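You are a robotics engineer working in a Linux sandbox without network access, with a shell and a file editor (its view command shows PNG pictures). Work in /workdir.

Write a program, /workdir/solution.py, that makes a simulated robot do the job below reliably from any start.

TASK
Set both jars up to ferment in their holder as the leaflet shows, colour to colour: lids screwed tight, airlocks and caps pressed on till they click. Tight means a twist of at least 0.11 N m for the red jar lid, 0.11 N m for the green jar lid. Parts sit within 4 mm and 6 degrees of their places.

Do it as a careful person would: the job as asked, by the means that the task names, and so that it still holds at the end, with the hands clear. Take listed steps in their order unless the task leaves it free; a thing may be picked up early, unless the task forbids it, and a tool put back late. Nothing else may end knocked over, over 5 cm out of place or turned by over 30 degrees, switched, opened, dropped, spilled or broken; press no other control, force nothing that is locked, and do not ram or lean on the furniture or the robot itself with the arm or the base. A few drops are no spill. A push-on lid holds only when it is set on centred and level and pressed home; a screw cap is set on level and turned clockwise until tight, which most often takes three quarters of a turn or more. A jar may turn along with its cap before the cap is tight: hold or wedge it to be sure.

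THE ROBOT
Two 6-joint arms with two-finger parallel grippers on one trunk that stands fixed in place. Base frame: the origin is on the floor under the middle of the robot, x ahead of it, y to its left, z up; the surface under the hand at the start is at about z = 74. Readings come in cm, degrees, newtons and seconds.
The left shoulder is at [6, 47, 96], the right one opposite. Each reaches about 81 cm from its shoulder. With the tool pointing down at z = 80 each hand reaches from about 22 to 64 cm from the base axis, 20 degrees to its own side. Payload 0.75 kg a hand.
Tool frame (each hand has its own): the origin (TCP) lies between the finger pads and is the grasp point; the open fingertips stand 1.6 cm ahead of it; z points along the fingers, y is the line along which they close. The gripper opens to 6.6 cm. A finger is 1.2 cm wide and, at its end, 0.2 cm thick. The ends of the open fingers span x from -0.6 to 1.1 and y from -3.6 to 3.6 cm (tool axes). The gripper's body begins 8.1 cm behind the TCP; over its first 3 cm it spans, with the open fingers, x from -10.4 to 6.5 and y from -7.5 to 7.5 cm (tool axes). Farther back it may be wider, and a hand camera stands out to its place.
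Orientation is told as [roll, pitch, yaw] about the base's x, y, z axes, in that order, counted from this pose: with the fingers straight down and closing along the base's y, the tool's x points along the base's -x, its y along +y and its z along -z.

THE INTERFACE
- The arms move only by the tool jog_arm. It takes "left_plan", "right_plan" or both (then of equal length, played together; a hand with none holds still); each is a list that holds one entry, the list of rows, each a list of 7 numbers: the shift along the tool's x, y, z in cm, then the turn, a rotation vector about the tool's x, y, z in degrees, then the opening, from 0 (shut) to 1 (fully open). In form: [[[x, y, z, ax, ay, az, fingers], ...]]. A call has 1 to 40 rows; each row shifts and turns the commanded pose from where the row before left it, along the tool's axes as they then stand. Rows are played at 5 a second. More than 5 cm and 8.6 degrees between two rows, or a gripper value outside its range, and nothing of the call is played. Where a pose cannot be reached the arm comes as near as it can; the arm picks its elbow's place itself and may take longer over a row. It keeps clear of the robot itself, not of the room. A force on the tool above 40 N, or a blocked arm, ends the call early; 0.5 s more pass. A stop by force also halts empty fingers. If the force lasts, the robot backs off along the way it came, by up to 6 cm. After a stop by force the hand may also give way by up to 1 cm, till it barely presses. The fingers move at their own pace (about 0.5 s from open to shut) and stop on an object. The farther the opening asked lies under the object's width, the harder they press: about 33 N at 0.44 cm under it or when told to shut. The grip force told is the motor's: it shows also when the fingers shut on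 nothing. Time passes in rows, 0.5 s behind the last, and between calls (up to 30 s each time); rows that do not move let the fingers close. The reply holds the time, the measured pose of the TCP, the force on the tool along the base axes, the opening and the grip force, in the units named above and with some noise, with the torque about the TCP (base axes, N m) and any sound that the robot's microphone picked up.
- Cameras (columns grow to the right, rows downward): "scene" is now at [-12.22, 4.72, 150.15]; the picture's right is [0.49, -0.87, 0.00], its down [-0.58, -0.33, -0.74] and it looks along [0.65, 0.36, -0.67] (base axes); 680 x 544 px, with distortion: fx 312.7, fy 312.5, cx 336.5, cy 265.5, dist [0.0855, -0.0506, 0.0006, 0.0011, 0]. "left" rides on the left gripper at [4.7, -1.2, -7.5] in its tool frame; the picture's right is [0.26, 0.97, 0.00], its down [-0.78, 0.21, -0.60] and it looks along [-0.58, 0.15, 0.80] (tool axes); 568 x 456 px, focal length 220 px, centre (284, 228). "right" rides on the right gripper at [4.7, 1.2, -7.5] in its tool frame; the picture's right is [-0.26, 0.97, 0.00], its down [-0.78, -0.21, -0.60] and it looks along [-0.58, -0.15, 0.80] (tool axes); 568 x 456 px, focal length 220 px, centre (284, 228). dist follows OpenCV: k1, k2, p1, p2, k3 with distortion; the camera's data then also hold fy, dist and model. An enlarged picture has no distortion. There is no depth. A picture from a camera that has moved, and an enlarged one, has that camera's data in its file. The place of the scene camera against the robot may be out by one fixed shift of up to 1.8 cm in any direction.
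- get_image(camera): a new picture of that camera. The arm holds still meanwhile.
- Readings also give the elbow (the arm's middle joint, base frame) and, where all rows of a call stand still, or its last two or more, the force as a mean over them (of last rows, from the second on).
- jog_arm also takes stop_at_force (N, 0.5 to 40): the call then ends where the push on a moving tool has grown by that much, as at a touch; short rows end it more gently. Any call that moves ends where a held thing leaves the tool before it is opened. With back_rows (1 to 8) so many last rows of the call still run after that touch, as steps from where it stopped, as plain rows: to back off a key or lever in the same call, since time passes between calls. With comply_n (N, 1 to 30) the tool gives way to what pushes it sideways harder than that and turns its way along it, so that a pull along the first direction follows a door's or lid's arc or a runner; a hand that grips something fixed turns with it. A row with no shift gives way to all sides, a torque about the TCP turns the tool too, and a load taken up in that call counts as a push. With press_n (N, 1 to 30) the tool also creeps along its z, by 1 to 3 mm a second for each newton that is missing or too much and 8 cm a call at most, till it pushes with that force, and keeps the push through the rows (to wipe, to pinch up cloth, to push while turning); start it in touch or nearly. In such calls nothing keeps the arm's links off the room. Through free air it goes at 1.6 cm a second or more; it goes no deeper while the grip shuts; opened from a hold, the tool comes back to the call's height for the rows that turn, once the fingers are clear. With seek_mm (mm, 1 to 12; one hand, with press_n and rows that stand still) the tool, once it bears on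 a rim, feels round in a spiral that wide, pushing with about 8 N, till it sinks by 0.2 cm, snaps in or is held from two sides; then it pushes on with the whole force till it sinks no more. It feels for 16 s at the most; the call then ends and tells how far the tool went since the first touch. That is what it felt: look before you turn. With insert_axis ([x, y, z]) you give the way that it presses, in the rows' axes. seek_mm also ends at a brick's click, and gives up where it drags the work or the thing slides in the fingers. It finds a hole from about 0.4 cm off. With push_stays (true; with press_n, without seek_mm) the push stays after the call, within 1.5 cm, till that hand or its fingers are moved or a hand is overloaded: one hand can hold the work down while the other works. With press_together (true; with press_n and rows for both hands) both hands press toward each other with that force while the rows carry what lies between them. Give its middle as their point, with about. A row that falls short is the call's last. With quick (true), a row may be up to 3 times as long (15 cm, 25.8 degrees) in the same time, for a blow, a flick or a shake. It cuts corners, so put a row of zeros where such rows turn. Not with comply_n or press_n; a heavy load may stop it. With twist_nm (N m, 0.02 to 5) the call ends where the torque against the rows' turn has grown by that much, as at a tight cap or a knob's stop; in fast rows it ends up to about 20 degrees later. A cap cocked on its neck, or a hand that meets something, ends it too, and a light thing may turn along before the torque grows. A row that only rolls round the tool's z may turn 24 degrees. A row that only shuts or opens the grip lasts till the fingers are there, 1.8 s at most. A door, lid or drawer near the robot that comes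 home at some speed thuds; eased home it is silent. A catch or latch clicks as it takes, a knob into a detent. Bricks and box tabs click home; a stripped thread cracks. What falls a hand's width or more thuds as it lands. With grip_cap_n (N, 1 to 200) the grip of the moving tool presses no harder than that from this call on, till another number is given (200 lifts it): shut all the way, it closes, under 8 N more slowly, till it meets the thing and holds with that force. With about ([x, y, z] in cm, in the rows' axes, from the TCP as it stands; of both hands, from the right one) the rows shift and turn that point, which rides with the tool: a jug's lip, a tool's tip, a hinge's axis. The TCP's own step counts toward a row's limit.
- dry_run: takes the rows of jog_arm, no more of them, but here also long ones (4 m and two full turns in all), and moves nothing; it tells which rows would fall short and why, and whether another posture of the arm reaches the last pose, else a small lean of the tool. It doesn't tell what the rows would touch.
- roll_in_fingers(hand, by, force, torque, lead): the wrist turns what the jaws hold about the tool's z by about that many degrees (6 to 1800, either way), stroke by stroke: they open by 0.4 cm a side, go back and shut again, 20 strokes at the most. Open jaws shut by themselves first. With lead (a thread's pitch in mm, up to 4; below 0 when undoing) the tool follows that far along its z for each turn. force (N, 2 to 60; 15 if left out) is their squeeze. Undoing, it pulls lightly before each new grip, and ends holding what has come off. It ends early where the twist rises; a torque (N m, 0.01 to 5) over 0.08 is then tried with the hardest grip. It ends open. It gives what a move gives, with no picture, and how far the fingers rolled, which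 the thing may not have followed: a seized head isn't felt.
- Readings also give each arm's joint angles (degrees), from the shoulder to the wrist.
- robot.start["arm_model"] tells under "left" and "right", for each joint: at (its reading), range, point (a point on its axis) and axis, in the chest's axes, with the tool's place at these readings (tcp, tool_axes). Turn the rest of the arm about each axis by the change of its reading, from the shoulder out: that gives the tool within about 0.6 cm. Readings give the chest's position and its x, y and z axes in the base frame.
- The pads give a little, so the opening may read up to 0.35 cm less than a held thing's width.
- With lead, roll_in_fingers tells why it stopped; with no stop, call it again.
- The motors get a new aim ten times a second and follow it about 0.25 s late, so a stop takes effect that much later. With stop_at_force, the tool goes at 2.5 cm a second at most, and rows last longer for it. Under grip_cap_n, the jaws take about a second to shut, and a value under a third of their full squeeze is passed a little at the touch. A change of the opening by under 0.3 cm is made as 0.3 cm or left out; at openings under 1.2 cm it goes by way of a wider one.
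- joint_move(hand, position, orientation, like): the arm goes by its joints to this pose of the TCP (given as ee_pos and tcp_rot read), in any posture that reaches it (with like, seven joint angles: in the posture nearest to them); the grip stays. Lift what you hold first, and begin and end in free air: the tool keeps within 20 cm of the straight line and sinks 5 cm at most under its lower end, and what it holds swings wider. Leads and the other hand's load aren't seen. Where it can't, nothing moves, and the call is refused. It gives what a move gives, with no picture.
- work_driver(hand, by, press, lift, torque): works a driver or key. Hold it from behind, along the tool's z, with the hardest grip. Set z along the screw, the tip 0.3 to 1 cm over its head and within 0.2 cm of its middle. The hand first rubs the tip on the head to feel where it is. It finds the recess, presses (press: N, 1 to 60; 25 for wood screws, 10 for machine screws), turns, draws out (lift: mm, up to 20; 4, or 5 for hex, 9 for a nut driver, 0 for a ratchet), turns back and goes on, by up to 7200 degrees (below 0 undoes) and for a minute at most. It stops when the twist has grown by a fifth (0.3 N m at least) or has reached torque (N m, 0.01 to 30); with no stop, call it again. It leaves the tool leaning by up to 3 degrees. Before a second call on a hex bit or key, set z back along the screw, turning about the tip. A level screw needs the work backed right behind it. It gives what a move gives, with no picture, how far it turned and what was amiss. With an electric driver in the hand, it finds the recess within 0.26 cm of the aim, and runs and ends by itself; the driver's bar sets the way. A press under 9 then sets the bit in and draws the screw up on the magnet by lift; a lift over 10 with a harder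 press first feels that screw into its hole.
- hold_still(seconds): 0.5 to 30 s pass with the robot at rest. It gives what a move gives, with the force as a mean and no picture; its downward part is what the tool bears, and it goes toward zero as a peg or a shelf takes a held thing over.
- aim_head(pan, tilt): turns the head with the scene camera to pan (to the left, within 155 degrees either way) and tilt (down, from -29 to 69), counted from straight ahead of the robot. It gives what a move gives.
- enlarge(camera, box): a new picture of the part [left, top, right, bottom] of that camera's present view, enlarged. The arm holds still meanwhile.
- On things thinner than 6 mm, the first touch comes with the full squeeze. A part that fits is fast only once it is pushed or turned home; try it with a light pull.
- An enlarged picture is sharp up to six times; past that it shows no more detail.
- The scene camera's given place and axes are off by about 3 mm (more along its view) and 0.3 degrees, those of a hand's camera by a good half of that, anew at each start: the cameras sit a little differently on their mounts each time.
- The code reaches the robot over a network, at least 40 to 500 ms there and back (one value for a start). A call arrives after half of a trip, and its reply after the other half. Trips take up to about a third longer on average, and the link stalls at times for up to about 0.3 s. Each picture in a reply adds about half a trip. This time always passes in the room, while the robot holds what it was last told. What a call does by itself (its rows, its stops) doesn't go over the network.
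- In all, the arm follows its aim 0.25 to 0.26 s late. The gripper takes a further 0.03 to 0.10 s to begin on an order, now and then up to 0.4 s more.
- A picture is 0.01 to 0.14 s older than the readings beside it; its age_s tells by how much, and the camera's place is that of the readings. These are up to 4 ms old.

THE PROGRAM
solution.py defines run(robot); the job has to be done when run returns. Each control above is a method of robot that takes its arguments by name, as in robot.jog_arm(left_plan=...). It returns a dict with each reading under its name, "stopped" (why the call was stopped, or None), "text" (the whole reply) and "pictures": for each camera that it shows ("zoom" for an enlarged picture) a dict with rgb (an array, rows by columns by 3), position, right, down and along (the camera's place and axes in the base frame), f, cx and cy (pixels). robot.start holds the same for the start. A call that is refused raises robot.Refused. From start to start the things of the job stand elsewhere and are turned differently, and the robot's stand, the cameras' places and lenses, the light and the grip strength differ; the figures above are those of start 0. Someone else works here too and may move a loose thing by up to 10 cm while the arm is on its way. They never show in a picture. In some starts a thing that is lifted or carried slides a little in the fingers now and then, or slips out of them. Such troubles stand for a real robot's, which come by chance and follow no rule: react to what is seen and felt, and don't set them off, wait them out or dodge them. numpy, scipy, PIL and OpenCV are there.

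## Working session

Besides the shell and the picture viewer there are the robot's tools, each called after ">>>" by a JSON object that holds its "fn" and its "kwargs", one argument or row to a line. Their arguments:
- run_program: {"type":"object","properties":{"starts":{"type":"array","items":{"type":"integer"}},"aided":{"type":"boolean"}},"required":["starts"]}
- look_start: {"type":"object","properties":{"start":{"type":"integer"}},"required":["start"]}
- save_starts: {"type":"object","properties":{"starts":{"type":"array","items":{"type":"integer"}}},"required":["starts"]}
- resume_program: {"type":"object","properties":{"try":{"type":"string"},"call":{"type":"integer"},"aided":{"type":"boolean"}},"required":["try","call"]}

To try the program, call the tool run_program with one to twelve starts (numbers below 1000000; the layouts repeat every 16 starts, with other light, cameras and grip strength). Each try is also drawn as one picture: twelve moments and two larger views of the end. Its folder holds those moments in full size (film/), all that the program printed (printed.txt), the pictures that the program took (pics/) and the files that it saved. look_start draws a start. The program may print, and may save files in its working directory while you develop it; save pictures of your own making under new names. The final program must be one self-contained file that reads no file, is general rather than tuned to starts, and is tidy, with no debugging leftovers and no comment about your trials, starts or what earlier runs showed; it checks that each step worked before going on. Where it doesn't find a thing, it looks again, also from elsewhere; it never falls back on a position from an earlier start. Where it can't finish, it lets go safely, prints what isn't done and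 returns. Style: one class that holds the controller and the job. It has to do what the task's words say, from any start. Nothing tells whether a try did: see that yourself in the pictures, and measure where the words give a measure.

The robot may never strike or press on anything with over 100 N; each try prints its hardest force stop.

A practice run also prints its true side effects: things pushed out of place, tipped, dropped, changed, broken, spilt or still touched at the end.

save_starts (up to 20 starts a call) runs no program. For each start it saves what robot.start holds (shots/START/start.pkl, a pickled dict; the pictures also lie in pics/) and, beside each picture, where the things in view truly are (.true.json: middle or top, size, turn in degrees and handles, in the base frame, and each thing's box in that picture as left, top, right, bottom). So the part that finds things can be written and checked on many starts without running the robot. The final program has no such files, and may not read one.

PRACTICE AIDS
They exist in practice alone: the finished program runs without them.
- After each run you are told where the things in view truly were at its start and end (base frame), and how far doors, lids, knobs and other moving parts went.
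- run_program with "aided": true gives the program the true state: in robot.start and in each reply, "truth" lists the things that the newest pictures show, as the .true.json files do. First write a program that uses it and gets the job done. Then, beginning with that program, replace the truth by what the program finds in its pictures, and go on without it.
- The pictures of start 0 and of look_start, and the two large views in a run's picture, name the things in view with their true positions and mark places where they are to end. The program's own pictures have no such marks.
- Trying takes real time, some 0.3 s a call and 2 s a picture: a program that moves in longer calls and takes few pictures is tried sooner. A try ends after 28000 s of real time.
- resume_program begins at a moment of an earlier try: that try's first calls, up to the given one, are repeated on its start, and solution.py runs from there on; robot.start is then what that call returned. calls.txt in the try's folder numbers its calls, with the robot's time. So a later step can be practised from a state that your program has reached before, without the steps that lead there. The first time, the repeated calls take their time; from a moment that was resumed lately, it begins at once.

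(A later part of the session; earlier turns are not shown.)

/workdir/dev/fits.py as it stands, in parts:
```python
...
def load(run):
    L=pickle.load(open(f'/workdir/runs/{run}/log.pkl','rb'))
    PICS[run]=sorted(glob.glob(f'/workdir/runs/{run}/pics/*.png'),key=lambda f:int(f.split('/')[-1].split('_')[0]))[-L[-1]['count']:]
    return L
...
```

>>> {"fn": "run_program", "kwargs": {
  "starts": [134,135,136,137,139,140,141,142,143,144,145,148]
}}

```text
start 134: the program ran to its end; ended at 1486 s after 733 calls; force stops 1, the hardest at 51 N; side effects: none; picture: runs/059_start134/film.png
truly, at the start (base frame, cm): jar holder middle [45.6, 7.6, 75.5], turned 96.0 degrees; beet jar middle [41.9, 29.3, 79.7], turned -156.0 degrees; glass weight middle [29.2, 1.8, 75.4], turned -146.0 degrees; airlock float middle [33.6, 21.6, 75.6], turned -173.0 degrees; bean jar middle [55.9, 40.7, 79.7], turned 161.0 degrees; glass weight middle [41.3, 41.7, 75.4], turned -45.0 degrees; airlock float middle [35.0, -16.2, 75.6], turned -97.0 degrees; red jar lid middle [28.4, 29.6, 75.4], turned -167.0 degrees; red airlock middle [24.9, 19.7, 75.6], turned -63.0 degrees; red airlock cap middle [27.4, -8.8, 74.6], turned -89.0 degrees; green jar lid middle [27.9, 42.9, 75.4], turned 113.0 degrees; green airlock middle [22.9, -20.5, 75.6], turned 67.0 degrees; green airlock cap middle [26.4, 9.3, 74.6], turned -47.0 degrees; drying block middle [48.0, -12.5, 75.0], turned -90.0 degrees; leaflet middle [68.0, 4.2, 87.3], turned -98.0 degrees
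truly, at the end (base frame, cm): jar holder middle [45.4, 7.6, 75.5], turned 95.0 degrees; beet jar middle [45.9, 2.2, 80.5], turned 115.0 degrees; glass weight middle [45.8, 2.2, 84.4], turned 156.0 degrees; airlock float middle [45.8, 2.1, 90.8], turned -122.0 degrees; bean jar middle [44.9, 13.1, 80.5], turned -60.0 degrees; glass weight middle [44.8, 13.1, 84.4], turned 151.0 degrees; airlock float middle [44.8, 13.1, 90.8], turned -72.0 degrees; red jar lid middle [45.9, 2.2, 86.5], turned 1.0 degrees; red airlock middle [45.9, 2.2, 89.8], turned 176.0 degrees; red airlock cap middle [45.9, 2.2, 93.1], turned -36.0 degrees; green jar lid middle [44.9, 13.1, 86.5], turned 159.0 degrees; green airlock middle [44.9, 13.1, 89.8], turned 119.0 degrees; green airlock cap middle [44.9, 13.1, 93.1], turned 32.0 degrees; lock peg middle [26.5, 61.0, 76.1], turned -90.0 degrees; hub nut middle [26.5, 53.0, 74.8], turned 0.0 degrees; square slider middle [36.0, 51.5, 75.5], turned -96.0 degrees
Trouble: the left arm was stopped: stopped in row 1 (left hand): the force on the tool passed its limit at 51 N (the readings are from after the stop); the commanded pose is now the measured one
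Both jars are set up.

start 135: the program ran to its end; ended at 1241 s after 720 calls; force stops 0; side effects: none; picture: runs/059_start135/film.png
truly, at the start (base frame, cm): jar holder middle [51.6, 16.8, 75.5], turned -169.0 degrees; beet jar middle [49.0, 31.8, 79.7], turned 171.0 degrees; glass weight middle [58.2, 30.9, 75.4], turned -4.0 degrees; airlock float middle [46.0, -5.9, 75.6], turned -87.0 degrees; bean jar middle [57.9, 44.5, 79.7], turned 29.0 degrees; glass weight middle [47.0, 41.6, 75.4], turned -146.0 degrees; airlock float middle [50.2, -12.6, 75.6], turned -169.0 degrees; red jar lid middle [38.7, 51.9, 75.4], turned 55.0 degrees; red airlock middle [37.0, 30.3, 75.6], turned -10.0 degrees; red airlock cap middle [33.8, -12.6, 74.6], turned -8.0 degrees; green jar lid middle [34.3, 38.8, 75.4], turned -39.0 degrees; green airlock middle [64.4, -8.4, 75.6], turned 74.0 degrees; green airlock cap middle [33.4, 10.8, 74.6], turned 14.0 degrees; drying block middle [58.0, -2.5, 75.0], turned -90.0 degrees
truly, at the end (base frame, cm): jar holder middle [51.5, 17.0, 75.5], turned -169.0 degrees; beet jar middle [56.9, 18.1, 80.5], turned 98.0 degrees; glass weight middle [56.7, 18.0, 84.4], turned -126.0 degrees; airlock float middle [56.9, 18.3, 90.8], turned -64.0 degrees; bean jar middle [46.1, 16.0, 80.5], turned -107.0 degrees; glass weight middle [46.1, 16.0, 84.4], turned 29.0 degrees; airlock float middle [45.9, 15.8, 90.8], turned -137.0 degrees; red jar lid middle [56.9, 18.1, 86.5], turned 23.0 degrees; red airlock middle [56.9, 18.1, 89.8], turned 132.0 degrees; red airlock cap middle [56.9, 18.1, 93.1], turned 27.0 degrees; green jar lid middle [46.1, 16.0, 86.5], turned -76.0 degrees; green airlock middle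 [46.1, 16.0, 89.8], turned 160.0 degrees; green airlock cap middle [46.1, 16.0, 93.1], turned -13.0 degrees; hub nut middle [36.5, 63.0, 74.8], turned 0.0 degrees; lock peg middle [36.5, 71.0, 76.1], turned -90.0 degrees; square slider middle [46.0, 61.5, 75.5], turned -96.0 degrees
Both jars are set up.

start 136: the program ran to its end; ended at 1299 s after 733 calls; force stops 0; side effects: none; picture: runs/059_start136/film.png
truly, at the start (base frame, cm): jar holder middle [52.7, 12.7, 75.5], turned 102.0 degrees; beet jar middle [57.0, 29.9, 79.7], turned 93.0 degrees; glass weight middle [46.6, 35.7, 75.4], turned 86.0 degrees; airlock float middle [55.9, -25.4, 75.6], turned -110.0 degrees; bean jar middle [38.8, 10.7, 79.7], turned -105.0 degrees; glass weight middle [47.9, 43.0, 75.4], turned -51.0 degrees; airlock float middle [37.0, -22.8, 75.6], turned 109.0 degrees; red jar lid middle [39.1, 21.9, 75.4], turned 134.0 degrees; red airlock middle [58.5, -3.3, 75.6], turned -18.0 degrees; red airlock cap middle [44.5, -3.3, 74.6], turned -63.0 degrees; green jar lid middle [34.7, 34.8, 75.4], turned -51.0 degrees; green airlock middle [40.1, -17.5, 75.6], turned -2.0 degrees; green airlock cap middle [36.7, -4.4, 74.6], turned 10.0 degrees; drying block middle [58.0, -12.5, 75.0], turned -90.0 degrees
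truly, at the end (base frame, cm): jar holder middle [52.7, 12.8, 75.5], turned 102.0 degrees; beet jar middle [53.8, 7.5, 80.5], turned 3.0 degrees; glass weight middle [53.8, 7.4, 84.4], turned 2.0 degrees; bean jar middle [51.5, 18.2, 80.5], turned 95.0 degrees; glass weight middle [51.4, 18.2, 84.4], turned 115.0 degrees; airlock float middle [51.5, 18.3, 90.8], turned 119.0 degrees; red jar lid middle [53.8, 7.5, 86.5], turned -89.0 degrees; red airlock middle [53.8, 7.5, 89.8], turned -174.0 degrees; red airlock cap middle [53.8, 7.5, 93.1], turned -51.0 degrees; green jar lid middle [51.5, 18.2, 86.5], turned 0.0 degrees; green airlock middle [51.5, 18.2, 89.8], turned 102.0 degrees; green airlock cap middle [51.5, 18.2, 93.1], turned 38.0 degrees; lock peg middle [36.5, 61.0, 76.1], turned -90.0 degrees; hub nut middle [36.5, 53.0, 74.8], turned 0.0 degrees; square slider middle [46.0, 51.5, 75.5], turned -96.0 degrees; square slider middle [46.0, 59.5, 75.5], turned -86.0 degrees
Both jars are set up.

start 137: the program ran to its end; ended at 1581 s after 799 calls; force stops 0; side effects: none; picture: runs/059_start137/film.png
truly, at the start (base frame, cm): jar holder middle [58.4, 13.6, 75.5], turned -1.0 degrees; beet jar middle [42.0, 22.9, 79.7], turned 91.0 degrees; glass weight middle [43.4, -3.7, 75.4], turned 10.0 degrees; airlock float middle [55.7, -23.3, 75.6], turned -86.0 degrees; bean jar middle [60.2, 36.1, 79.7], turned 138.0 degrees; glass weight middle [49.9, 32.5, 75.4], turned -154.0 degrees; airlock float middle [39.4, -14.1, 75.6], turned 87.0 degrees; red jar lid middle [56.0, 24.2, 75.4], turned -103.0 degrees; red airlock middle [64.0, -3.1, 75.6], turned -24.0 degrees; red airlock cap middle [49.0, -10.5, 74.6],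 turned 43.0 degrees; green jar lid middle [39.7, 34.5, 75.4], turned 151.0 degrees; green airlock middle [49.8, -22.7, 75.6], turned 76.0 degrees; green airlock cap middle [40.8, -25.4, 74.6], turned 159.0 degrees; drying block middle [63.0, -17.5, 75.0], turned -90.0 degrees
truly, at the end (base frame, cm): jar holder middle [58.2, 13.9, 75.5], turned -2.0 degrees; beet jar middle [52.6, 14.1, 80.5], turned -32.0 degrees; glass weight middle [63.5, 13.8, 84.4], turned -164.0 degrees; bean jar middle [63.6, 13.8, 80.5], turned -91.0 degrees; glass weight middle [52.5, 14.1, 84.4], turned 69.0 degrees; airlock float middle [63.8, 13.7, 90.8], turned 120.0 degrees; red jar lid middle [52.6, 14.1, 86.5], turned -10.0 degrees; red airlock middle [52.6, 14.1, 89.8], turned -127.0 degrees; red airlock cap middle [52.6, 14.1, 93.1], turned 70.0 degrees; green jar lid middle [63.6, 13.8, 86.5], turned 26.0 degrees; green airlock middle [63.6, 13.8, 89.8], turned 115.0 degrees; green airlock cap middle [63.6, 13.8, 93.1], turned -146.0 degrees; lock peg middle [41.5, 56.0, 76.1], turned -90.0 degrees; hub nut middle [41.5, 48.0, 74.8], turned 0.0 degrees; pop lid middle [42.0, 67.5, 75.5], turned 0.0 degrees; square slider middle [51.0, 54.5, 75.5], turned -86.0 degrees
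Both jars are set up.

start 139: the program ran to its end; ended at 1436 s after 694 calls; force stops 0; side effects: none; picture: runs/059_start139/film.png
truly, at the start (base frame, cm): jar holder middle [47.5, 12.0, 75.5], turned -104.0 degrees; beet jar middle [53.7, 29.6, 79.7], turned 94.0 degrees; glass weight middle [29.0, 23.4, 75.4], turned 6.0 degrees; airlock float middle [40.0, -4.3, 75.6], turned -55.0 degrees; bean jar middle [42.5, 32.6, 79.7], turned -171.0 degrees; glass weight middle [33.5, 31.3, 75.4], turned -103.0 degrees; airlock float middle [33.2, 0.5, 75.6], turned 159.0 degrees; red jar lid middle [67.1, 35.7, 75.4], turned -138.0 degrees; red airlock middle [39.5, -18.2, 75.6], turned 40.0 degrees; red airlock cap middle [27.9, 7.2, 74.6], turned -6.0 degrees; green jar lid middle [38.3, 41.6, 75.4], turned -119.0 degrees; green airlock middle [61.9, -21.7, 75.7], turned 90.0 degrees; green airlock cap middle [32.8, -6.1, 74.6], turned 82.0 degrees; drying block middle [53.5, -11.5, 75.0], turned -86.0 degrees; leaflet middle [73.1, 6.5, 87.3], turned -88.0 degrees; square slider middle [41.0, 51.5, 75.5], turned -96.0 degrees
truly, at the end (base frame, cm): jar holder middle [47.3, 12.3, 75.5], turned -104.0 degrees; beet jar middle [48.6, 17.6, 80.5], turned -25.0 degrees; glass weight middle [45.9, 7.0, 84.4], turned 173.0 degrees; airlock float middle [45.7, 7.0, 90.8], turned -68.0 degrees; bean jar middle [45.9, 7.0, 80.5], turned 14.0 degrees; glass weight middle [48.5, 17.6, 84.4], turned 52.0 degrees; airlock float middle [48.6, 17.5, 90.8], turned -157.0 degrees; red jar lid middle [48.6, 17.6, 86.5], turned -99.0 degrees; red airlock middle [48.6, 17.6, 89.8], turned 93.0 degrees; red airlock cap middle [48.6, 17.6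, 93.1], turned 64.0 degrees; green jar lid middle [45.9, 7.0, 86.5], turned -171.0 degrees; green airlock middle [45.9, 7.0, 89.8], turned 148.0 degrees; green airlock cap middle [45.9, 7.0, 93.1], turned 100.0 degrees; lock peg middle [31.5, 61.0, 76.1], turned -90.0 degrees; hub nut middle [31.5, 53.0, 74.8], turned 0.0 degrees; square slider middle [41.0, 51.5, 75.5], turned -96.0 degrees
Both jars are set up.

start 140: the program ran to its end; ended at 1376 s after 675 calls; force stops 0; side effects: none; picture: runs/059_start140/film.png
truly, at the start (base frame, cm): jar holder middle [45.2, 9.3, 75.5], turned -75.0 degrees; beet jar middle [44.5, 30.5, 79.7], turned 102.0 degrees; glass weight middle [36.7, 42.1, 75.4], turned 115.0 degrees; airlock float middle [30.3, -16.0, 75.6], turned -61.0 degrees; bean jar middle [53.8, 26.7, 79.7], turned -104.0 degrees; glass weight middle [33.9, 31.3, 75.4], turned -9.0 degrees; airlock float middle [34.8, -12.5, 75.6], turned 142.0 degrees; red jar lid middle [31.8, 4.9, 75.4], turned -27.0 degrees; red airlock middle [35.7, -6.2, 75.6], turned 12.0 degrees; red airlock cap middle [63.7, -17.6, 74.6], turned 83.0 degrees; green jar lid middle [31.3, 14.9, 75.4], turned 143.0 degrees; green airlock middle [41.4, -18.8, 75.6], turned -58.0 degrees; green airlock cap middle [56.7, 2.3, 74.6], turned -95.0 degrees; drying block middle [53.0, -12.5, 75.0], turned -90.0 degrees
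truly, at the end (base frame, cm): jar holder middle [45.2, 9.8, 75.5], turned -75.0 degrees; beet jar middle [43.6, 15.1, 80.5], turned -74.0 degrees; glass weight middle [43.5, 15.1, 84.4], turned -106.0 degrees; airlock float middle [43.5, 15.2, 90.8], turned -33.0 degrees; bean jar middle [46.5, 4.6, 80.5], turned 11.0 degrees; glass weight middle [46.4, 4.6, 84.4], turned 142.0 degrees; airlock float middle [46.6, 4.6, 90.8], turned 159.0 degrees; red jar lid middle [43.6, 15.1, 86.5], turned 21.0 degrees; red airlock middle [43.6, 15.1, 89.8], turned 152.0 degrees; red airlock cap middle [43.6, 15.1, 93.1], turned 105.0 degrees; green jar lid middle [46.5, 4.6, 86.5], turned 163.0 degrees; green airlock middle [46.5, 4.6, 89.8], turned 144.0 degrees; green airlock cap middle [46.5, 4.6, 93.1], turned -114.0 degrees; lock peg middle [31.5, 61.0, 76.1], turned -90.0 degrees; hub nut middle [31.5, 53.0, 74.8], turned 0.0 degrees; square slider middle [41.0, 51.5, 75.5], turned -96.0 degrees
Both jars are set up.

start 141: the program ran to its end; ended at 1428 s after 846 calls; force stops 0; side effects: none; picture: runs/059_start141/film.png
truly, at the start (base frame, cm): jar holder middle [51.1, 7.7, 75.5], turned -87.0 degrees; beet jar middle [59.5, 27.9, 79.7], turned -83.0 degrees; glass weight middle [48.7, 26.1, 75.4], turned -82.0 degrees; airlock float middle [63.5, 18.0, 75.6], turned -171.0 degrees; bean jar middle [62.9, 41.5, 79.7], turned 157.0 degrees; glass weight middle [33.9, 40.0, 75.4], turned -34.0 degrees; airlock float middle [38.5, 0.3, 75.6], turned 106.0 degrees; red jar lid middle [36.7, 24.0, 75.4], turned 59.0 degrees; red airlock middle [49.5, -9.1, 75.6], turned 70.0 degrees; red airlock cap middle [38.6, -9.3, 74.6],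 turned -180.0 degrees; green jar lid middle [49.1, 38.8, 75.4], turned 23.0 degrees; green airlock middle [51.8, -24.4, 75.6], turned -54.0 degrees; green airlock cap middle [37.6, -19.1, 74.6], turned 143.0 degrees; drying block middle [58.0, -12.5, 75.0], turned -90.0 degrees
truly, at the end (base frame, cm): jar holder middle [51.1, 7.9, 75.5], turned -87.0 degrees; beet jar middle [50.9, 13.5, 80.5], turned 155.0 degrees; glass weight middle [51.2, 2.4, 84.4], turned 114.0 degrees; airlock float middle [51.2, 2.4, 90.8], turned 176.0 degrees; bean jar middle [51.3, 2.5, 80.5], turned 4.0 degrees; glass weight middle [50.7, 13.5, 84.4], turned 100.0 degrees; airlock float middle [51.0, 13.3, 90.8], turned 129.0 degrees; red jar lid middle [50.9, 13.5, 86.5], turned 65.0 degrees; red airlock middle [50.9, 13.5, 89.8], turned 95.0 degrees; red airlock cap middle [50.9, 13.5, 93.1], turned -156.0 degrees; green jar lid middle [51.3, 2.5, 86.5], turned -1.0 degrees; green airlock middle [51.3, 2.5, 89.8], turned 163.0 degrees; green airlock cap middle [51.3, 2.5, 93.1], turned 145.0 degrees; lock peg middle [36.5, 61.0, 76.1], turned -90.0 degrees; hub nut middle [36.5, 53.0, 74.8], turned 0.0 degrees; square slider middle [46.0, 51.5, 75.5], turned -96.0 degrees
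Trouble: the float is not between the fingers
Both jars are set up.

start 142: the program ran to its end; ended at 1196 s after 668 calls; force stops 0; side effects: none; picture: runs/059_start142/film.png
truly, at the start (base frame, cm): jar holder middle [46.3, 9.6, 75.5], turned -84.0 degrees; beet jar middle [46.2, 35.2, 79.7], turned -55.0 degrees; glass weight middle [29.8, 2.4, 75.4], turned -62.0 degrees; airlock float middle [34.6, -17.1, 75.6], turned -18.0 degrees; bean jar middle [64.6, 40.5, 79.7], turned 22.0 degrees; glass weight middle [36.3, 32.2, 75.4], turned 82.0 degrees; airlock float middle [32.0, -6.2, 75.6], turned 125.0 degrees; red jar lid middle [30.2, 43.7, 75.4], turned -103.0 degrees; red airlock middle [50.6, -22.1, 75.6], turned 119.0 degrees; red airlock cap middle [31.2, -11.8, 74.6], turned -173.0 degrees; green jar lid middle [43.7, 26.2, 75.4], turned 179.0 degrees; green airlock middle [42.4, -7.9, 75.6], turned 166.0 degrees; green airlock cap middle [31.7, 16.8, 74.6], turned -156.0 degrees; drying block middle [53.0, -12.5, 75.0], turned -90.0 degrees; leaflet middle [71.7, 12.6, 87.3], turned -84.0 degrees; square slider middle [41.0, 51.5, 75.5], turned -96.0 degrees
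truly, at the end (base frame, cm): jar holder middle [46.1, 9.9, 75.5], turned -85.0 degrees; beet jar middle [45.6, 15.4, 80.5], turned 150.0 degrees; glass weight middle [46.5, 4.3, 84.4], turned 157.0 degrees; bean jar middle [46.6, 4.4, 80.5], turned -130.0 degrees; glass weight middle [45.6, 15.5, 84.4], turned -109.0 degrees; red jar lid middle [45.6, 15.4, 86.5], turned -175.0 degrees; red airlock middle [45.6, 15.4, 89.8], turned 95.0 degrees; red airlock cap middle [45.6, 15.4, 93.1], turned -145.0 degrees; green jar lid middle [46.6, 4.4, 86.5], turned -75.0 degrees; green airlock middle [46.6, 4.4, 89.8], turned 163.0 degrees; green airlock cap middle [46.6, 4.4, 93.1], turned 152.0 degrees; lock peg middle [31.5, 61.0, 76.1], turned -90.0 degrees; hub nut middle [31.5, 53.0, 74.8], turned 0.0 degrees; square slider middle [41.0, 51.5, 75.5], turned -96.0 degrees; square slider middle [41.0, 59.5, 75.5], turned -86.0 degrees; pop lid middle [32.0, 72.5, 75.5], turned 0.0 degrees
Both jars are set up.

start 143: the program ran to its end; ended at 1263 s after 657 calls; force stops 0; side effects: none; picture: runs/059_start143/film.png
truly, at the start (base frame, cm): jar holder middle [51.7, 10.9, 75.5], turned 148.0 degrees; beet jar middle [50.9, 32.0, 79.7], turned -123.0 degrees; glass weight middle [33.3, 45.1, 75.4], turned -51.0 degrees; airlock float middle [38.8, -14.9, 75.6], turned -52.0 degrees; bean jar middle [74.7, 43.2, 79.7], turned 153.0 degrees; glass weight middle [58.6, 41.0, 75.4], turned -120.0 degrees; airlock float middle [38.8, -9.1, 75.6], turned -129.0 degrees; red jar lid middle [37.3, 31.9, 75.4], turned 11.0 degrees; red airlock middle [62.5, 29.7, 75.6], turned 92.0 degrees; red airlock cap middle [34.2, 10.3, 74.6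], turned 154.0 degrees; green jar lid middle [41.1, 47.3, 75.4], turned 7.0 degrees; green airlock middle [48.1, -7.1, 75.6], turned -62.0 degrees; green airlock cap middle [46.6, -16.9, 74.6], turned 90.0 degrees; drying block middle [58.0, -7.5, 75.0], turned -90.0 degrees
truly, at the end (base frame, cm): jar holder middle [51.6, 11.0, 75.5], turned 148.0 degrees; beet jar middle [56.2, 8.0, 80.5], turned 154.0 degrees; glass weight middle [47.1, 14.0, 84.4], turned -109.0 degrees; airlock float middle [47.0, 14.0, 90.8], turned -25.0 degrees; bean jar middle [46.9, 14.0, 80.5], turned 4.0 degrees; glass weight middle [56.1, 8.1, 84.4], turned 130.0 degrees; airlock float middle [56.3, 7.9, 90.8], turned -121.0 degrees; red jar lid middle [56.2, 8.0, 86.5], turned 169.0 degrees; red airlock middle [56.2, 8.0, 89.8], turned 82.0 degrees; red airlock cap middle [56.2, 8.0, 93.1], turned 113.0 degrees; green jar lid middle [46.9, 14.0, 86.5], turned 106.0 degrees; green airlock middle [46.9, 14.0, 89.8], turned 107.0 degrees; green airlock cap middle [46.9, 14.0, 93.1], turned 123.0 degrees; hub nut middle [36.5, 58.0, 74.8], turned 0.0 degrees; lock peg middle [36.5, 66.0, 76.1], turned -90.0 degrees; square slider middle [46.0, 56.5, 75.5], turned -96.0 degrees
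Both jars are set up.

start 144: the program ran to its end; ended at 1253 s after 640 calls; force stops 0; side effects: none; picture: runs/059_start144/film.png
truly, at the start (base frame, cm): jar holder middle [44.5, 27.3, 75.5], turned -4.0 degrees; beet jar middle [51.8, 39.1, 79.7], turned -13.0 degrees; glass weight middle [32.9, 43.2, 75.4], turned 143.0 degrees; airlock float middle [38.7, 13.2, 75.6], turned 77.0 degrees; bean jar middle [56.4, 54.3, 79.7], turned 40.0 degrees; glass weight middle [40.5, 46.8, 75.4], turned 112.0 degrees; airlock float middle [49.3, 4.3, 75.6], turned -167.0 degrees; red jar lid middle [51.3, 11.2, 75.4], turned -27.0 degrees; red airlock middle [42.4, -5.7, 75.6], turned -78.0 degrees; red airlock cap middle [28.0, 31.7, 74.6], turned 139.0 degrees; green jar lid middle [46.5, 55.3, 75.4], turned 165.0 degrees; green airlock middle [26.2, 18.7, 75.6], turned 67.0 degrees; green airlock cap middle [30.4, 5.5, 74.6], turned 119.0 degrees; drying block middle [40.1, 2.3, 75.0], turned -71.0 degrees; hub nut middle [31.5, 68.0, 74.8], turned 0.0 degrees; square slider middle [41.0, 66.5, 75.5], turned -96.0 degrees
truly, at the end (base frame, cm): jar holder middle [44.4, 27.5, 75.5], turned -4.0 degrees; beet jar middle [38.8, 27.9, 80.5], turned 115.0 degrees; glass weight middle [38.7, 28.0, 84.4], turned 162.0 degrees; airlock float middle [38.8, 27.8, 90.8], turned 49.0 degrees; bean jar middle [49.8, 27.2, 80.5], turned -146.0 degrees; glass weight middle [49.8, 27.2, 84.4], turned -87.0 degrees; airlock float middle [49.7, 27.1, 90.8], turned -148.0 degrees; red jar lid middle [38.8, 27.9, 86.5], turned -73.0 degrees; red airlock middle [38.8, 27.9, 89.8], turned 131.0 degrees; red airlock cap middle [38.8, 27.9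, 93.1], turned -159.0 degrees; green jar lid middle [49.8, 27.2, 86.5], turned 148.0 degrees; green airlock middle [49.8, 27.2, 89.8], turned 127.0 degrees; green airlock cap middle [49.8, 27.2, 93.1], turned -150.0 degrees; hub nut middle [31.5, 68.0, 74.8], turned 0.0 degrees; square slider middle [41.0, 66.5, 75.5], turned -96.0 degrees; lock peg middle [31.5, 76.0, 76.1], turned -90.0 degrees
Both jars are set up.

start 145: the program ran to its end; ended at 1294 s after 788 calls; force stops 0; side effects: none; picture: runs/059_start145/film.png
truly, at the start (base frame, cm): jar holder middle [55.6, 6.2, 75.5], turned 3.0 degrees; beet jar middle [60.5, 46.4, 79.7], turned -37.0 degrees; glass weight middle [64.1, 33.9, 75.4], turned 110.0 degrees; airlock float middle [53.7, 15.5, 75.6], turned 106.0 degrees; bean jar middle [43.4, 38.8, 79.7], turned 8.0 degrees; glass weight middle [45.1, 16.3, 75.4], turned 154.0 degrees; airlock float middle [40.1, -16.4, 75.6], turned -61.0 degrees; red jar lid middle [45.2, 27.7, 75.4], turned 169.0 degrees; red airlock middle [34.2, 14.7, 75.6], turned 159.0 degrees; red airlock cap middle [56.0, -16.4, 74.6], turned -140.0 degrees; green jar lid middle [62.1, 22.2, 75.4], turned -3.0 degrees; green airlock middle [56.8, -4.6, 75.6], turned -96.0 degrees; green airlock cap middle [47.5, -6.9, 74.6], turned -36.0 degrees; lock peg middle [41.5, 66.0, 76.1], turned -90.0 degrees; pop lid middle [42.0, 77.5, 75.5], turned 0.0 degrees; hub nut middle [41.5, 58.0, 74.8], turned 0.0 degrees
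truly, at the end (base frame, cm): jar holder middle [55.5, 6.4, 75.5], turned 3.0 degrees; beet jar middle [50.0, 6.1, 80.5], turned 172.0 degrees; glass weight middle [61.1, 6.6, 84.4], turned 73.0 degrees; bean jar middle [61.1, 6.7, 80.5], turned 26.0 degrees; glass weight middle [49.8, 6.1, 84.4], turned 80.0 degrees; red jar lid middle [50.0, 6.1, 86.5], turned -77.0 degrees; red airlock middle [50.0, 6.1, 89.8], turned 103.0 degrees; red airlock cap middle [50.0, 6.1, 93.1], turned -77.0 degrees; green jar lid middle [61.1, 6.7, 86.5], turned 150.0 degrees; green airlock middle [61.1, 6.7, 89.8], turned 139.0 degrees; green airlock cap middle [61.1, 6.7, 93.1], turned -34.0 degrees; hub nut middle [41.5, 58.0, 74.8], turned 0.0 degrees; lock peg middle [41.5, 66.0, 76.1], turned -90.0 degrees; square slider middle [51.0, 56.5, 75.5], turned -96.0 degrees; square slider middle [51.0, 64.5, 75.5], turned -86.0 degrees
Both jars are set up.

start 148: the program ran to its end; ended at 1413 s after 695 calls; force stops 0; side effects: none; picture: runs/059_start148/film.png
truly, at the start (base frame, cm): jar holder middle [50.9, 6.3, 75.5], turned -74.0 degrees; beet jar middle [38.2, 6.8, 79.7], turned 83.0 degrees; glass weight middle [29.4, 38.5, 75.4], turned -151.0 degrees; airlock float middle [26.9, 18.7, 75.6], turned 32.0 degrees; bean jar middle [55.4, 36.2, 79.7], turned 138.0 degrees; glass weight middle [37.4, 15.2, 75.4], turned -15.0 degrees; airlock float middle [33.5, -26.0, 75.6], turned 170.0 degrees; red jar lid middle [27.7, 6.1, 75.4], turned -130.0 degrees; red airlock middle [44.0, -3.4, 75.6], turned -85.0 degrees; red airlock cap middle [27.1, -4.4, 74.6], turned -97.0 degrees; green jar lid middle [43.2, 32.2, 75.4], turned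 -118.0 degrees; green airlock middle [35.6, -12.7, 75.6], turned 27.0 degrees; green airlock cap middle [44.8, -9.6, 74.6], turned 47.0 degrees; drying block middle [53.0, -17.5, 75.0], turned -90.0 degrees; square slider middle [41.0, 46.5, 75.5], turned -96.0 degrees; hub nut middle [31.5, 48.0, 74.8], turned 0.0 degrees
truly, at the end (base frame, cm): jar holder middle [50.7, 6.4, 75.5], turned -75.0 degrees; beet jar middle [49.3, 11.8, 80.5], turned -8.0 degrees; glass weight middle [49.2, 11.8, 84.4], turned -170.0 degrees; airlock float middle [52.0, 1.3, 90.8], turned 141.0 degrees; bean jar middle [52.1, 1.2, 80.5], turned -146.0 degrees; glass weight middle [52.0, 1.2, 84.4], turned 137.0 degrees; red jar lid middle [49.3, 11.8, 86.5], turned 13.0 degrees; red airlock middle [49.3, 11.8, 89.8], turned 81.0 degrees; red airlock cap middle [49.3, 11.8, 93.1], turned -54.0 degrees; green jar lid middle [52.1, 1.2, 86.5], turned -143.0 degrees; green airlock middle [52.1, 1.2, 89.8], turned 142.0 degrees; green airlock cap middle [52.1, 1.2, 93.1], turned 58.0 degrees; lock peg middle [31.5, 56.0, 76.1], turned -90.0 degrees; hub nut middle [31.5, 48.0, 74.8], turned 0.0 degrees; square slider middle [41.0, 54.5, 75.5], turned -86.0 degrees; square slider middle [41.0, 46.5, 75.5], turned -96.0 degrees
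Trouble: the weight is not where it was
Both jars are set up.
```

```bash
cd /workdir/dev && grep -n "TROUBLE" -B28 -A12 ../runs/059_start134/trace.txt | cut -c1-190; cat tr.py
```

```text
235-   [260] fit lidx1 q0.89 shift [ 0.  0. -0.] turn [ 0.1 -0.2 -0. ]
236-   [260] fit jarx1 q0.49 shift [-0.01 -0.01  0.  ] turn [-0. -0.  0.]
237-   [260] close miss [ 0.06 -0.06 -0.31] across 0.00
238-   [261]   sink [ 0.08 -0.07 -0.25] behind 0.07 [-1.7, 1.1, 2.3]
239-   [262]   sink [ 0.05 -0.05 -0.09] behind 0.03 [-1.6, 1.6, 1.7]
240-   [263]   sink [ 0.03 -0.01  0.04] behind 0.03 [-1.2, 1.5, 1.9]
241-   [264]   sink [0.   0.02 0.15] behind 0.05 [0.0, 0.3, 1.7]
242-   [265]   sink [-0.01  0.05  0.27] behind 0.06 [-1.1, 0.9, 1.7]
243-   [266]   sink [-0.03  0.07  0.38] behind 0.07 [-0.1, -0.9, 1.3]
244-   [267]   sink [0.05 0.01 0.57] behind 0.01 [1.9, -1.5, 1.4]
245-   [268]   sink [0.04 0.02 0.62] behind 0.04 [1.2, -0.4, 2.7]
246-[268] t543 cpu41 screw
247-   [269] turned 50 depth 0.80 [-0.07, 0.06, 0.06] [-6.2, 3.8, 5.3] 5.74
248-   [274] turned 150 depth 0.87 [-0.06, 0.32, 0.1] [-6.5, 6.1, 6.0] 5.77
249-   [279] turned 250 depth 0.90 [-0.06, 0.46, 0.04] [-8.1, 5.2, 7.3] 5.63
250-   [284] turned 350 depth 1.12 [-0.14, 0.14, 0.02] [-5.7, 4.7, 5.8] 5.74
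251-   [289] turned 450 depth 1.23 [-0.09, 0.21, 0.07] [-7.7, 4.9, 5.8] 5.74
252-   [294] turned 550 depth 1.36 [-0.08, 0.31, 0.33] [-6.9, 1.5, 14.9] 5.6
253-   [299] turned 650 depth 1.48 [-0.2, -0.35, 0.33] [-7.3, 1.9, 13.7] 5.65
254-[304] t636 cpu41 check
255-   [306] fit lidx1 q0.81 shift [-0.09  0.14 -0.14] turn [-0.1  0.   0. ]
256-[306] t637 cpu42 install lid green
257-   [306] tilt 25 cost 3.0
258-[306] t637 cpu42 pick lid 
259-   [311] fit lidx1 q0.86 shift [-0.13 -0.02  0.03] turn [ 0. -0. -0.]
260-   [313] grasp error [0.13 0.15 0.14] force [1.4, 6.4, 17.8]
261-   [314] ['stops so far: 1, the hardest at 51 N', 'stopped in row 1 (left hand): the force on the tool passed its limit at 51 N (the readings are from after the stop); the commanded pose
262-   [315] ['stops so far: 1, the hardest at 51 N']
263:   [315] TROUBLE the left arm was stopped: stopped in row 1 (left hand): the force on the tool passed its limit at 51 N (the readings are from after the stop); the commanded pose is now 
264-[315] t658 cpu43 free_hands
265-[315] t658 cpu43 survey
266-   [316] ['stops so far: 1, the hardest at 51 N']
267-   [317] ['stops so far: 1, the hardest at 51 N']
268-   [323] loose ['red airlock', 'green airlock', 'red cap', 'green cap', 'float', 'float']
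269-[323] t671 cpu46 put_down 
270-   [324] ['stops so far: 1, the hardest at 51 N']
271-   [325] ['stops so far: 1, the hardest at 51 N']
272-   [326] ['stops so far: 1, the hardest at 51 N']
273-   [327] fit lidx1 q0.85 shift [-0.05 -0.03 -0.17] turn [ 1.7  0.6 -0. ]
274-   [327] fit lidx1 q0.85 shift [-0.06 -0.03 -0.19] turn [ 2.5  0.9 -0. ]
275-   [328] ['stops so far: 1, the hardest at 51 N']
# usage: tr.py RUN [lo hi] [all]  -> condensed trace (only last of a row of creep/sink lines)
import sys,re
a=sys.argv; lo,hi=(int(a[2]),int(a[3])) if len(a)>3 else (0,10**6)
L=[l.rstrip() for l in open(f'/workdir/runs/{a[1]}/trace.txt')]
n=0
for l,nx in zip(L,L[1:]+['']):
    m=re.match(r'\s*\[(\d+)\]',l); n=int(m[1]) if m else n
    if not lo<=n<=hi: continue
    if 'all' not in a and any(k in l and k in nx for k in('  creep','  sink')): continue
    print(re.sub(r'\s+',' ',l).replace('[ ','[').replace(' ]',']').replace('turn [-0. 0. 0.]','').replace('x1 ',' ')[:190])
```

```bash
cd /workdir/dev; python3 verify.py 059 2>&1 | tail -30; python3 t_carry.py 059
```

```text
Traceback (most recent call last):
  File "/workdir/dev/verify.py", line 5, in <module>
    L=pickle.load(open(f'/workdir/runs/{run}/log.pkl','rb')); C=[d for d in L if d['type']=='call']; T=[d['reply']['truth'] for d in C if d['reply'].get('truth')]
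                  ~~~~^^^^^^^^^^^^^^^^^^^^^^^^^^^^^^^^^^^^^
FileNotFoundError: [Errno 2] No such file or directory: '/workdir/runs/059/log.pkl'
059_start134 l66:6.0 l111:8.0 l242:19.2
059_start135 l68:7.6 l112:7.5 l241:19.1 l310:16.6
059_start136 l114:7.3 l317:16.6
059_start137 l110:7.3 l237:19.4 l315:16.6
059_start139 l68:10.1 l114:7.2 l316:18.2
059_start140 l85:7.3 l129:7.5
059_start141 l68:7.7 l114:6.8 l248:19.0 l316:17.5
059_start142 l68:8.3 l111:7.6 l244:18.9 l313:17.0
059_start143 l68:7.5
059_start144 l68:7.3 l115:7.2 l316:16.1
059_start145 l111:7.5 l298:20.2
059_start148 l68:7.4 l111:7.2 l268:19.4
```

```bash
cd /workdir/dev && python3 tr.py 059_start134 306 345 | grep -v "stops so far"; python3 - <<'E'
from fits import *
L=load('059_start134')
for d in L:
    if d['type']=='call' and 306<=d['n']<=330 and 'left_ee_pos' in d['reply']:
        r=d['reply']; print(d['n'],d['name'],len(d['args'].get('left_plan',[[]])[0]),r['left_ee_pos'],r['left_tcp_rot'],r['left_ft_force'],r['left_torque'],r['left_opening'],r['left_joint angles'])
E
grep -n "errors" ../runs/059_start134/trace.txt; grep -h "grasp error" ../runs/059_start134/trace.txt; python3 fits.py 059_start134 "305<n<335 and k=='lid'" 3
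```

```text
 [306] fit lid q0.81 shift [-0.09 0.14 -0.14] turn [-0.1 0. 0.]
[306] t637 cpu42 install lid green
 [306] tilt 25 cost 3.0
[306] t637 cpu42 pick lid
 [311] fit lid q0.86 shift [-0.13 -0.02 0.03] turn [0. -0. -0.]
 [313] grasp error [0.13 0.15 0.14] force [1.4, 6.4, 17.8]
 [315] TROUBLE the left arm was stopped: stopped in row 1 (left hand): the force on the tool passed its limit at 51 N (the readings are from after the stop); the commanded pose is now the me
[315] t658 cpu43 free_hands
[315] t658 cpu43 survey
 [323] loose ['red airlock', 'green airlock', 'red cap', 'green cap', 'float', 'float']
[323] t671 cpu46 put_down
 [327] fit lid q0.85 shift [-0.05 -0.03 -0.17] turn [1.7 0.6 -0.]
 [327] fit lid q0.85 shift [-0.06 -0.03 -0.19] turn [2.5 0.9 -0.]
 [333] fit lid q0.91 shift [0.13 -0.26 -0.12] turn [0. 0. 0.]
[333] t697 cpu47 install lid green
[333] t697 cpu47 inspect lid
 [342] fit lid q0.91 shift [0.05 0.01 -0.05] turn [0. -0. 0.]
 [342] fit lid q0.92 shift [0.11 -0.02 -0.15] turn [0. -0. 0.]
 [342] fit lid q0.92 shift [0.05 0.08 -0.08] turn [0. -0. -0.]
 [342] fit lid q0.42 shift [-0.61 -0.28 -0.] turn [0. 0. -1.7]
 [342] fit lid q0.44 shift [-1.22 0.69 -0.03] turn [0. 0. -13.2]
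 [342] fit lid q0.40 shift [-0.77 0.11 0.] turn [0. -0. 8.8]
 [342] fit lid q0.37 shift [-0.47 -0.34 -0.01] turn [0. -0. -2.3]
 [342] fit lid q0.36 shift [-1.01 -0.09 0.01] turn [0. -0. 5.4]
 [342] fit lid q0.47 shift [-0.28 -0.1 -0.02] turn [0. -0. -0.4]
 [342] fit lid q0.38 shift [-0.29 -0.39 -0.] turn [-0. 0. -5.4]
 [342] fit lid q0.40 shift [-0.73 0.45 -0.03] turn [-0. 0. -13.6]
 [342] fit lid q0.40 shift [-0.18 -0.74 -0.01] turn [0. -0. -0.1]
 [342] fit lid q0.36 shift [-0.07 -0.39 -0.01] turn [0. -0. -4.3]
 [342] fit lid q0.40 shift [-0.48 2.37 -0.01] turn [0. 0. 0.4]
 [342] fit lid q0.41 shift [-0.19 -0.57 0.] turn [-0. 0. -7.9]
 [342] fit lid q0.39 shift [0.13 -0.37 0.05] turn [0. 0. -1.6]
 [342] fit lid q0.43 shift [-0.81 1.78 -0.04] turn [-0. -0. 7.6]
 [342] fit lid q0.37 shift [0.14 -0.41 -0.02] turn [0. 0. -2.7]
 [342] fit lid q0.39 shift [0.3 -0.21 -0.01] turn [-0. -0. -5.4]
 [342] fit lid q0.43 shift [-1.06 1.43 -0.01] turn [0. 0. -2.3]
 [342] fit lid q0.39 shift [0.25 -0.31 0.02] turn [0. 0. -0.6]
 [342] fit lid q0.39 shift [0.33 0.01 -0.03] turn [0. -0. 0.]
 [342] fit lid q0.40 shift [-1.95 1.24 -0.05] turn [-0. -0. -3.4]
 [342] fit lid q0.39 shift [-1.58 -0.27 -0.] turn [-0. 0. 3.5]
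 [342] fit lid q0.42 shift [0.29 0.19 0.03] turn [-0. 0. -4.2]
 [342] fit lid q0.42 shift [-0.01 1.02 -0.01] turn [-0. 0. 3.1]
 [342] fit lid q0.39 shift [-1.54 -0.72 0.02] turn [-0. 0. 3.6]
 [342] fit lid q0.38 shift [0.18 0.39 -0.] turn [-0. 0. 1.7]
 [342] fit lid q0.43 shift [0.2 1.42 -0.01] turn [0. -0. 6.9]
 [342] fit lid q0.39 shift [-0.02 -0.01 -0.02] turn [0. -0. 1.8]
 [342] fit lid q0.39 shift [-0.09 0.5 -0.02] turn [-0. -0. 6.7]
 [342] fit lid q0.54 shift [-0.46 0.57 -0.02] turn [-0. -0. 13.2]
 [342] fit lid q0.40 shift [-0.1 0.11 -0.01] turn [0. -0. -0.3]
 [342] fit lid q0.38 shift [-0.29 0.56 -0.01] turn [-0. -0. 1.8]
 [342] fit lid q0.54 shift [-0.07 0.78 -0.05] turn [-0. -0. 8.9]
 [342] fit lid q0.40 shift [-0.35 0.28 -0.02] turn [-0. -0. -0.5]
 [342] fit lid q0.42 shift [-0.47 0.42 -0.02] turn [0. 0. 3.7]
 [342] fit lid q0.58 shift [-0.24 0.78 0.03] turn [0. 0. -12.9]
 [342] fit lid q0.43 shift [-0.56 0.18 -0.02] turn [0. 0. 5.9]
 [342] fit lid q0.59 shift [0.12 0.03 0.04] turn [-0. -0. -0.]
 [342] fit lid q0.48 shift [-0.25 0.36 -0.05] 
 [342] fit lid q0.57 shift [-0.09 -0.18 -0.05] turn [0. -0. 0.]
 [342] pose q0.92 pitch 0 [49.24 26.72 75.3]
 [342] tilt 25 cost 3.0
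[342] t718 cpu50 pick lid
307 jog_arm 1 [46.25, 4.66, 92.55] [2.8, -20.4, -100.0] [3.5, -4.2, -1.7] [-0.05, -0.14, 0.05] 6.61 [41.1, 40.4, 0.0, 56.8, 16.8, 70.3, -62.4]
308 jog_arm 40 [28.75, 45.67, 80.31] [-0.2, -23.1, -110.4] [1.2, -0.6, 2.5] [-0.04, 0.12, -0.07] 6.61 [-13.2, 9.9, 0.0, 139.6, 26.2, 47.1, -144.5]
309 jog_arm 1 [28.71, 45.66, 80.29] [-0.3, -23.2, -110.4] [1.3, 0.2, 1.9] [-0.05, 0.1, -0.07] 6.61 [-13.2, 9.9, 0.0, 139.6, 26.3, 47.1, -144.5]
310 hold_still 0 [28.69, 45.68, 80.29] [-0.3, -23.2, -110.4] [0.4, 0.6, 2.7] [-0.02, 0.11, -0.07] 6.61 [-13.2, 9.9, 0.0, 139.7, 26.3, 47.1, -144.5]
312 jog_arm 6 [27.94, 44.0, 76.98] [-0.2, -23.1, -110.7] [1.9, 0.8, 1.7] [-0.06, 0.13, -0.05] 6.61 [-9.8, 16.0, 0.0, 142.2, 32.3, 38.9, -149.0]
313 jog_arm 7 [27.69, 43.29, 75.61] [-0.3, -23.2, -110.6] [1.4, 6.4, 17.8] [0.24, 0.68, -0.31] 6.61 [-8.3, 19.0, 0.0, 142.7, 35.7, 35.8, -151.4]
314 jog_arm 1 [27.37, 43.32, 75.59] [-0.9, -23.5, -110.4] [-1.3, -0.3, 3.8] [0.13, -0.23, 0.0] 5.63 [-8.5, 19.0, 0.0, 142.9, 35.3, 36.1, -151.2]
315 joint_move 0 [27.33, 43.36, 75.58] [-0.9, -23.4, -110.6] [-0.7, 2.0, 7.9] [-0.02, -0.08, -0.02] 5.68 [-8.6, 19.0, 0.0, 142.9, 35.1, 36.1, -151.2]
316 jog_arm 40 [28.39, 51.73, 108.8] [2.0, -22.7, 5.3] [1.0, 0.6, -3.0] [0.03, -0.17, 0.01] 5.63 [-12.7, -39.5, 0.0, 121.3, 0.9, 75.5, -7.1]
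317 jog_arm 6 [27.99, 52.08, 109.92] [0.3, -24.9, 12.8] [1.4, 0.5, -2.3] [0.0, -0.09, -0.01] 5.63 [-12.7, -41.3, 0.0, 120.6, -0.4, 75.8, 0.1]
318 aim_head 0 [28.0, 52.08, 109.98] [0.3, -25.0, 12.8] [1.4, 0.8, -2.0] [-0.01, -0.13, -0.05] 5.63 [-12.7, -41.3, 0.0, 120.5, -0.4, 75.9, 0.1]
324 jog_arm 40 [49.42, 27.78, 78.05] [0.7, -24.0, -66.6] [-4.3, 1.5, 2.2] [0.0, 0.04, -0.07] 5.6 [16.6, 32.4, 0.0, 104.2, 35.1, 31.8, -78.3]
325 jog_arm 1 [49.44, 27.76, 78.05] [0.7, -24.0, -66.7] [-4.0, 1.2, 3.5] [0.03, 0.03, -0.04] 5.6 [16.6, 32.5, 0.0, 104.2, 35.1, 31.8, -78.3]
326 hold_still 0 [49.47, 27.74, 78.06] [0.8, -24.0, -66.7] [-3.7, 1.1, 1.2] [0.06, 0.03, -0.03] 5.6 [16.6, 32.5, 0.0, 104.1, 35.1, 31.8, -78.3]
328 jog_arm 8 [49.7, 27.76, 76.02] [1.3, -24.5, -67.0] [-5.7, 1.8, 8.0] [-0.18, 0.12, -0.14] 5.6 [16.4, 35.4, 0.0, 104.1, 38.9, 29.0, -82.9]
329 jog_arm 3 [49.79, 27.66, 76.09] [1.4, -24.7, -66.9] [3.9, -0.1, -0.6] [-0.04, 0.11, -0.07] 5.6 [16.5, 35.4, 0.0, 104.0, 39.2, 28.9, -82.9]
330 jog_arm 1 [49.75, 27.74, 76.03] [1.4, -24.4, -66.8] [0.6, -0.1, 0.1] [-0.02, -0.13, 0.04] 6.61 [16.5, 35.4, 0.0, 104.0, 38.6, 28.9, -82.3]
24:   errors [ 0.36  0.08 -0.19  2.34  1.5   1.18 -1.16 -0.49  0.07  0.24 -0.27 -0.01  0.11  0.07  0.02] gains [1.03 0.99 0.98] bias [ 0.01  0.05 -0.05 -0.09  0.    0.08 -0.01  0.07 -0.24  0.13  0.1  -0.08]
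34:   errors [ 0.23  0.38  0.12  2.01  0.8  -2.16 -0.5  -0.34  0.48 -0.05  0.24 -0.14 -0.04  0.03 -0.01] gains [0.98 1.01 1.09] bias [ 0.05 -0.03  0.02 -0.01  0.1   0.05  0.    0.09 -0.14  0.02 -0.07 -0.03]
   [65] grasp error [-0.04  0.11 -0.01] force [-3.1, 1.8, 2.0]
   [110] grasp error [-0.09 -0.04 -0.11] force [-5.1, 0.2, 1.8]
   [155] grasp error [-0.04  0.07 -0.1 ] force [-3.1, 3.7, 1.1]
   [198] grasp error [-0.23 -0.03 -0.01] force [-2.2, -0.1, 1.8]
   [241] grasp error [0.11 0.03 0.14] force [3.5, 2.5, 11.6]
   [313] grasp error [0.13 0.15 0.14] force [1.4, 6.4, 17.8]
   [348] grasp error [-0.16  0.17  0.12] force [-10.4, 5.7, 9.9]
   [423] grasp error [-0.08  0.1  -0.07] force [-2.1, 2.8, 2.4]
   [441] grasp error [-0.06 -0.07 -0.02] force [-4.7, 1.6, 1.9]
   [481] grasp error [-0.25 -0.26 -0.11] force [-2.0, -2.8, 3.2]
   [501] grasp error [-0.08  0.17 -0.14] force [-2.9, 7.4, 2.6]
   [541] grasp error [-0.26  0.13 -0.15] force [-2.9, 3.0, 2.2]
   [579] grasp error [-0.01  0.03 -0.07] force [-4.6, 10.8, 1.4]
   [617] grasp error [0.11 0.   0.05] force [-3.1, 5.8, 1.1]
   [663] grasp error [-0.03  0.13  0.04] force [-2.2, 6.5, 6.0]
```

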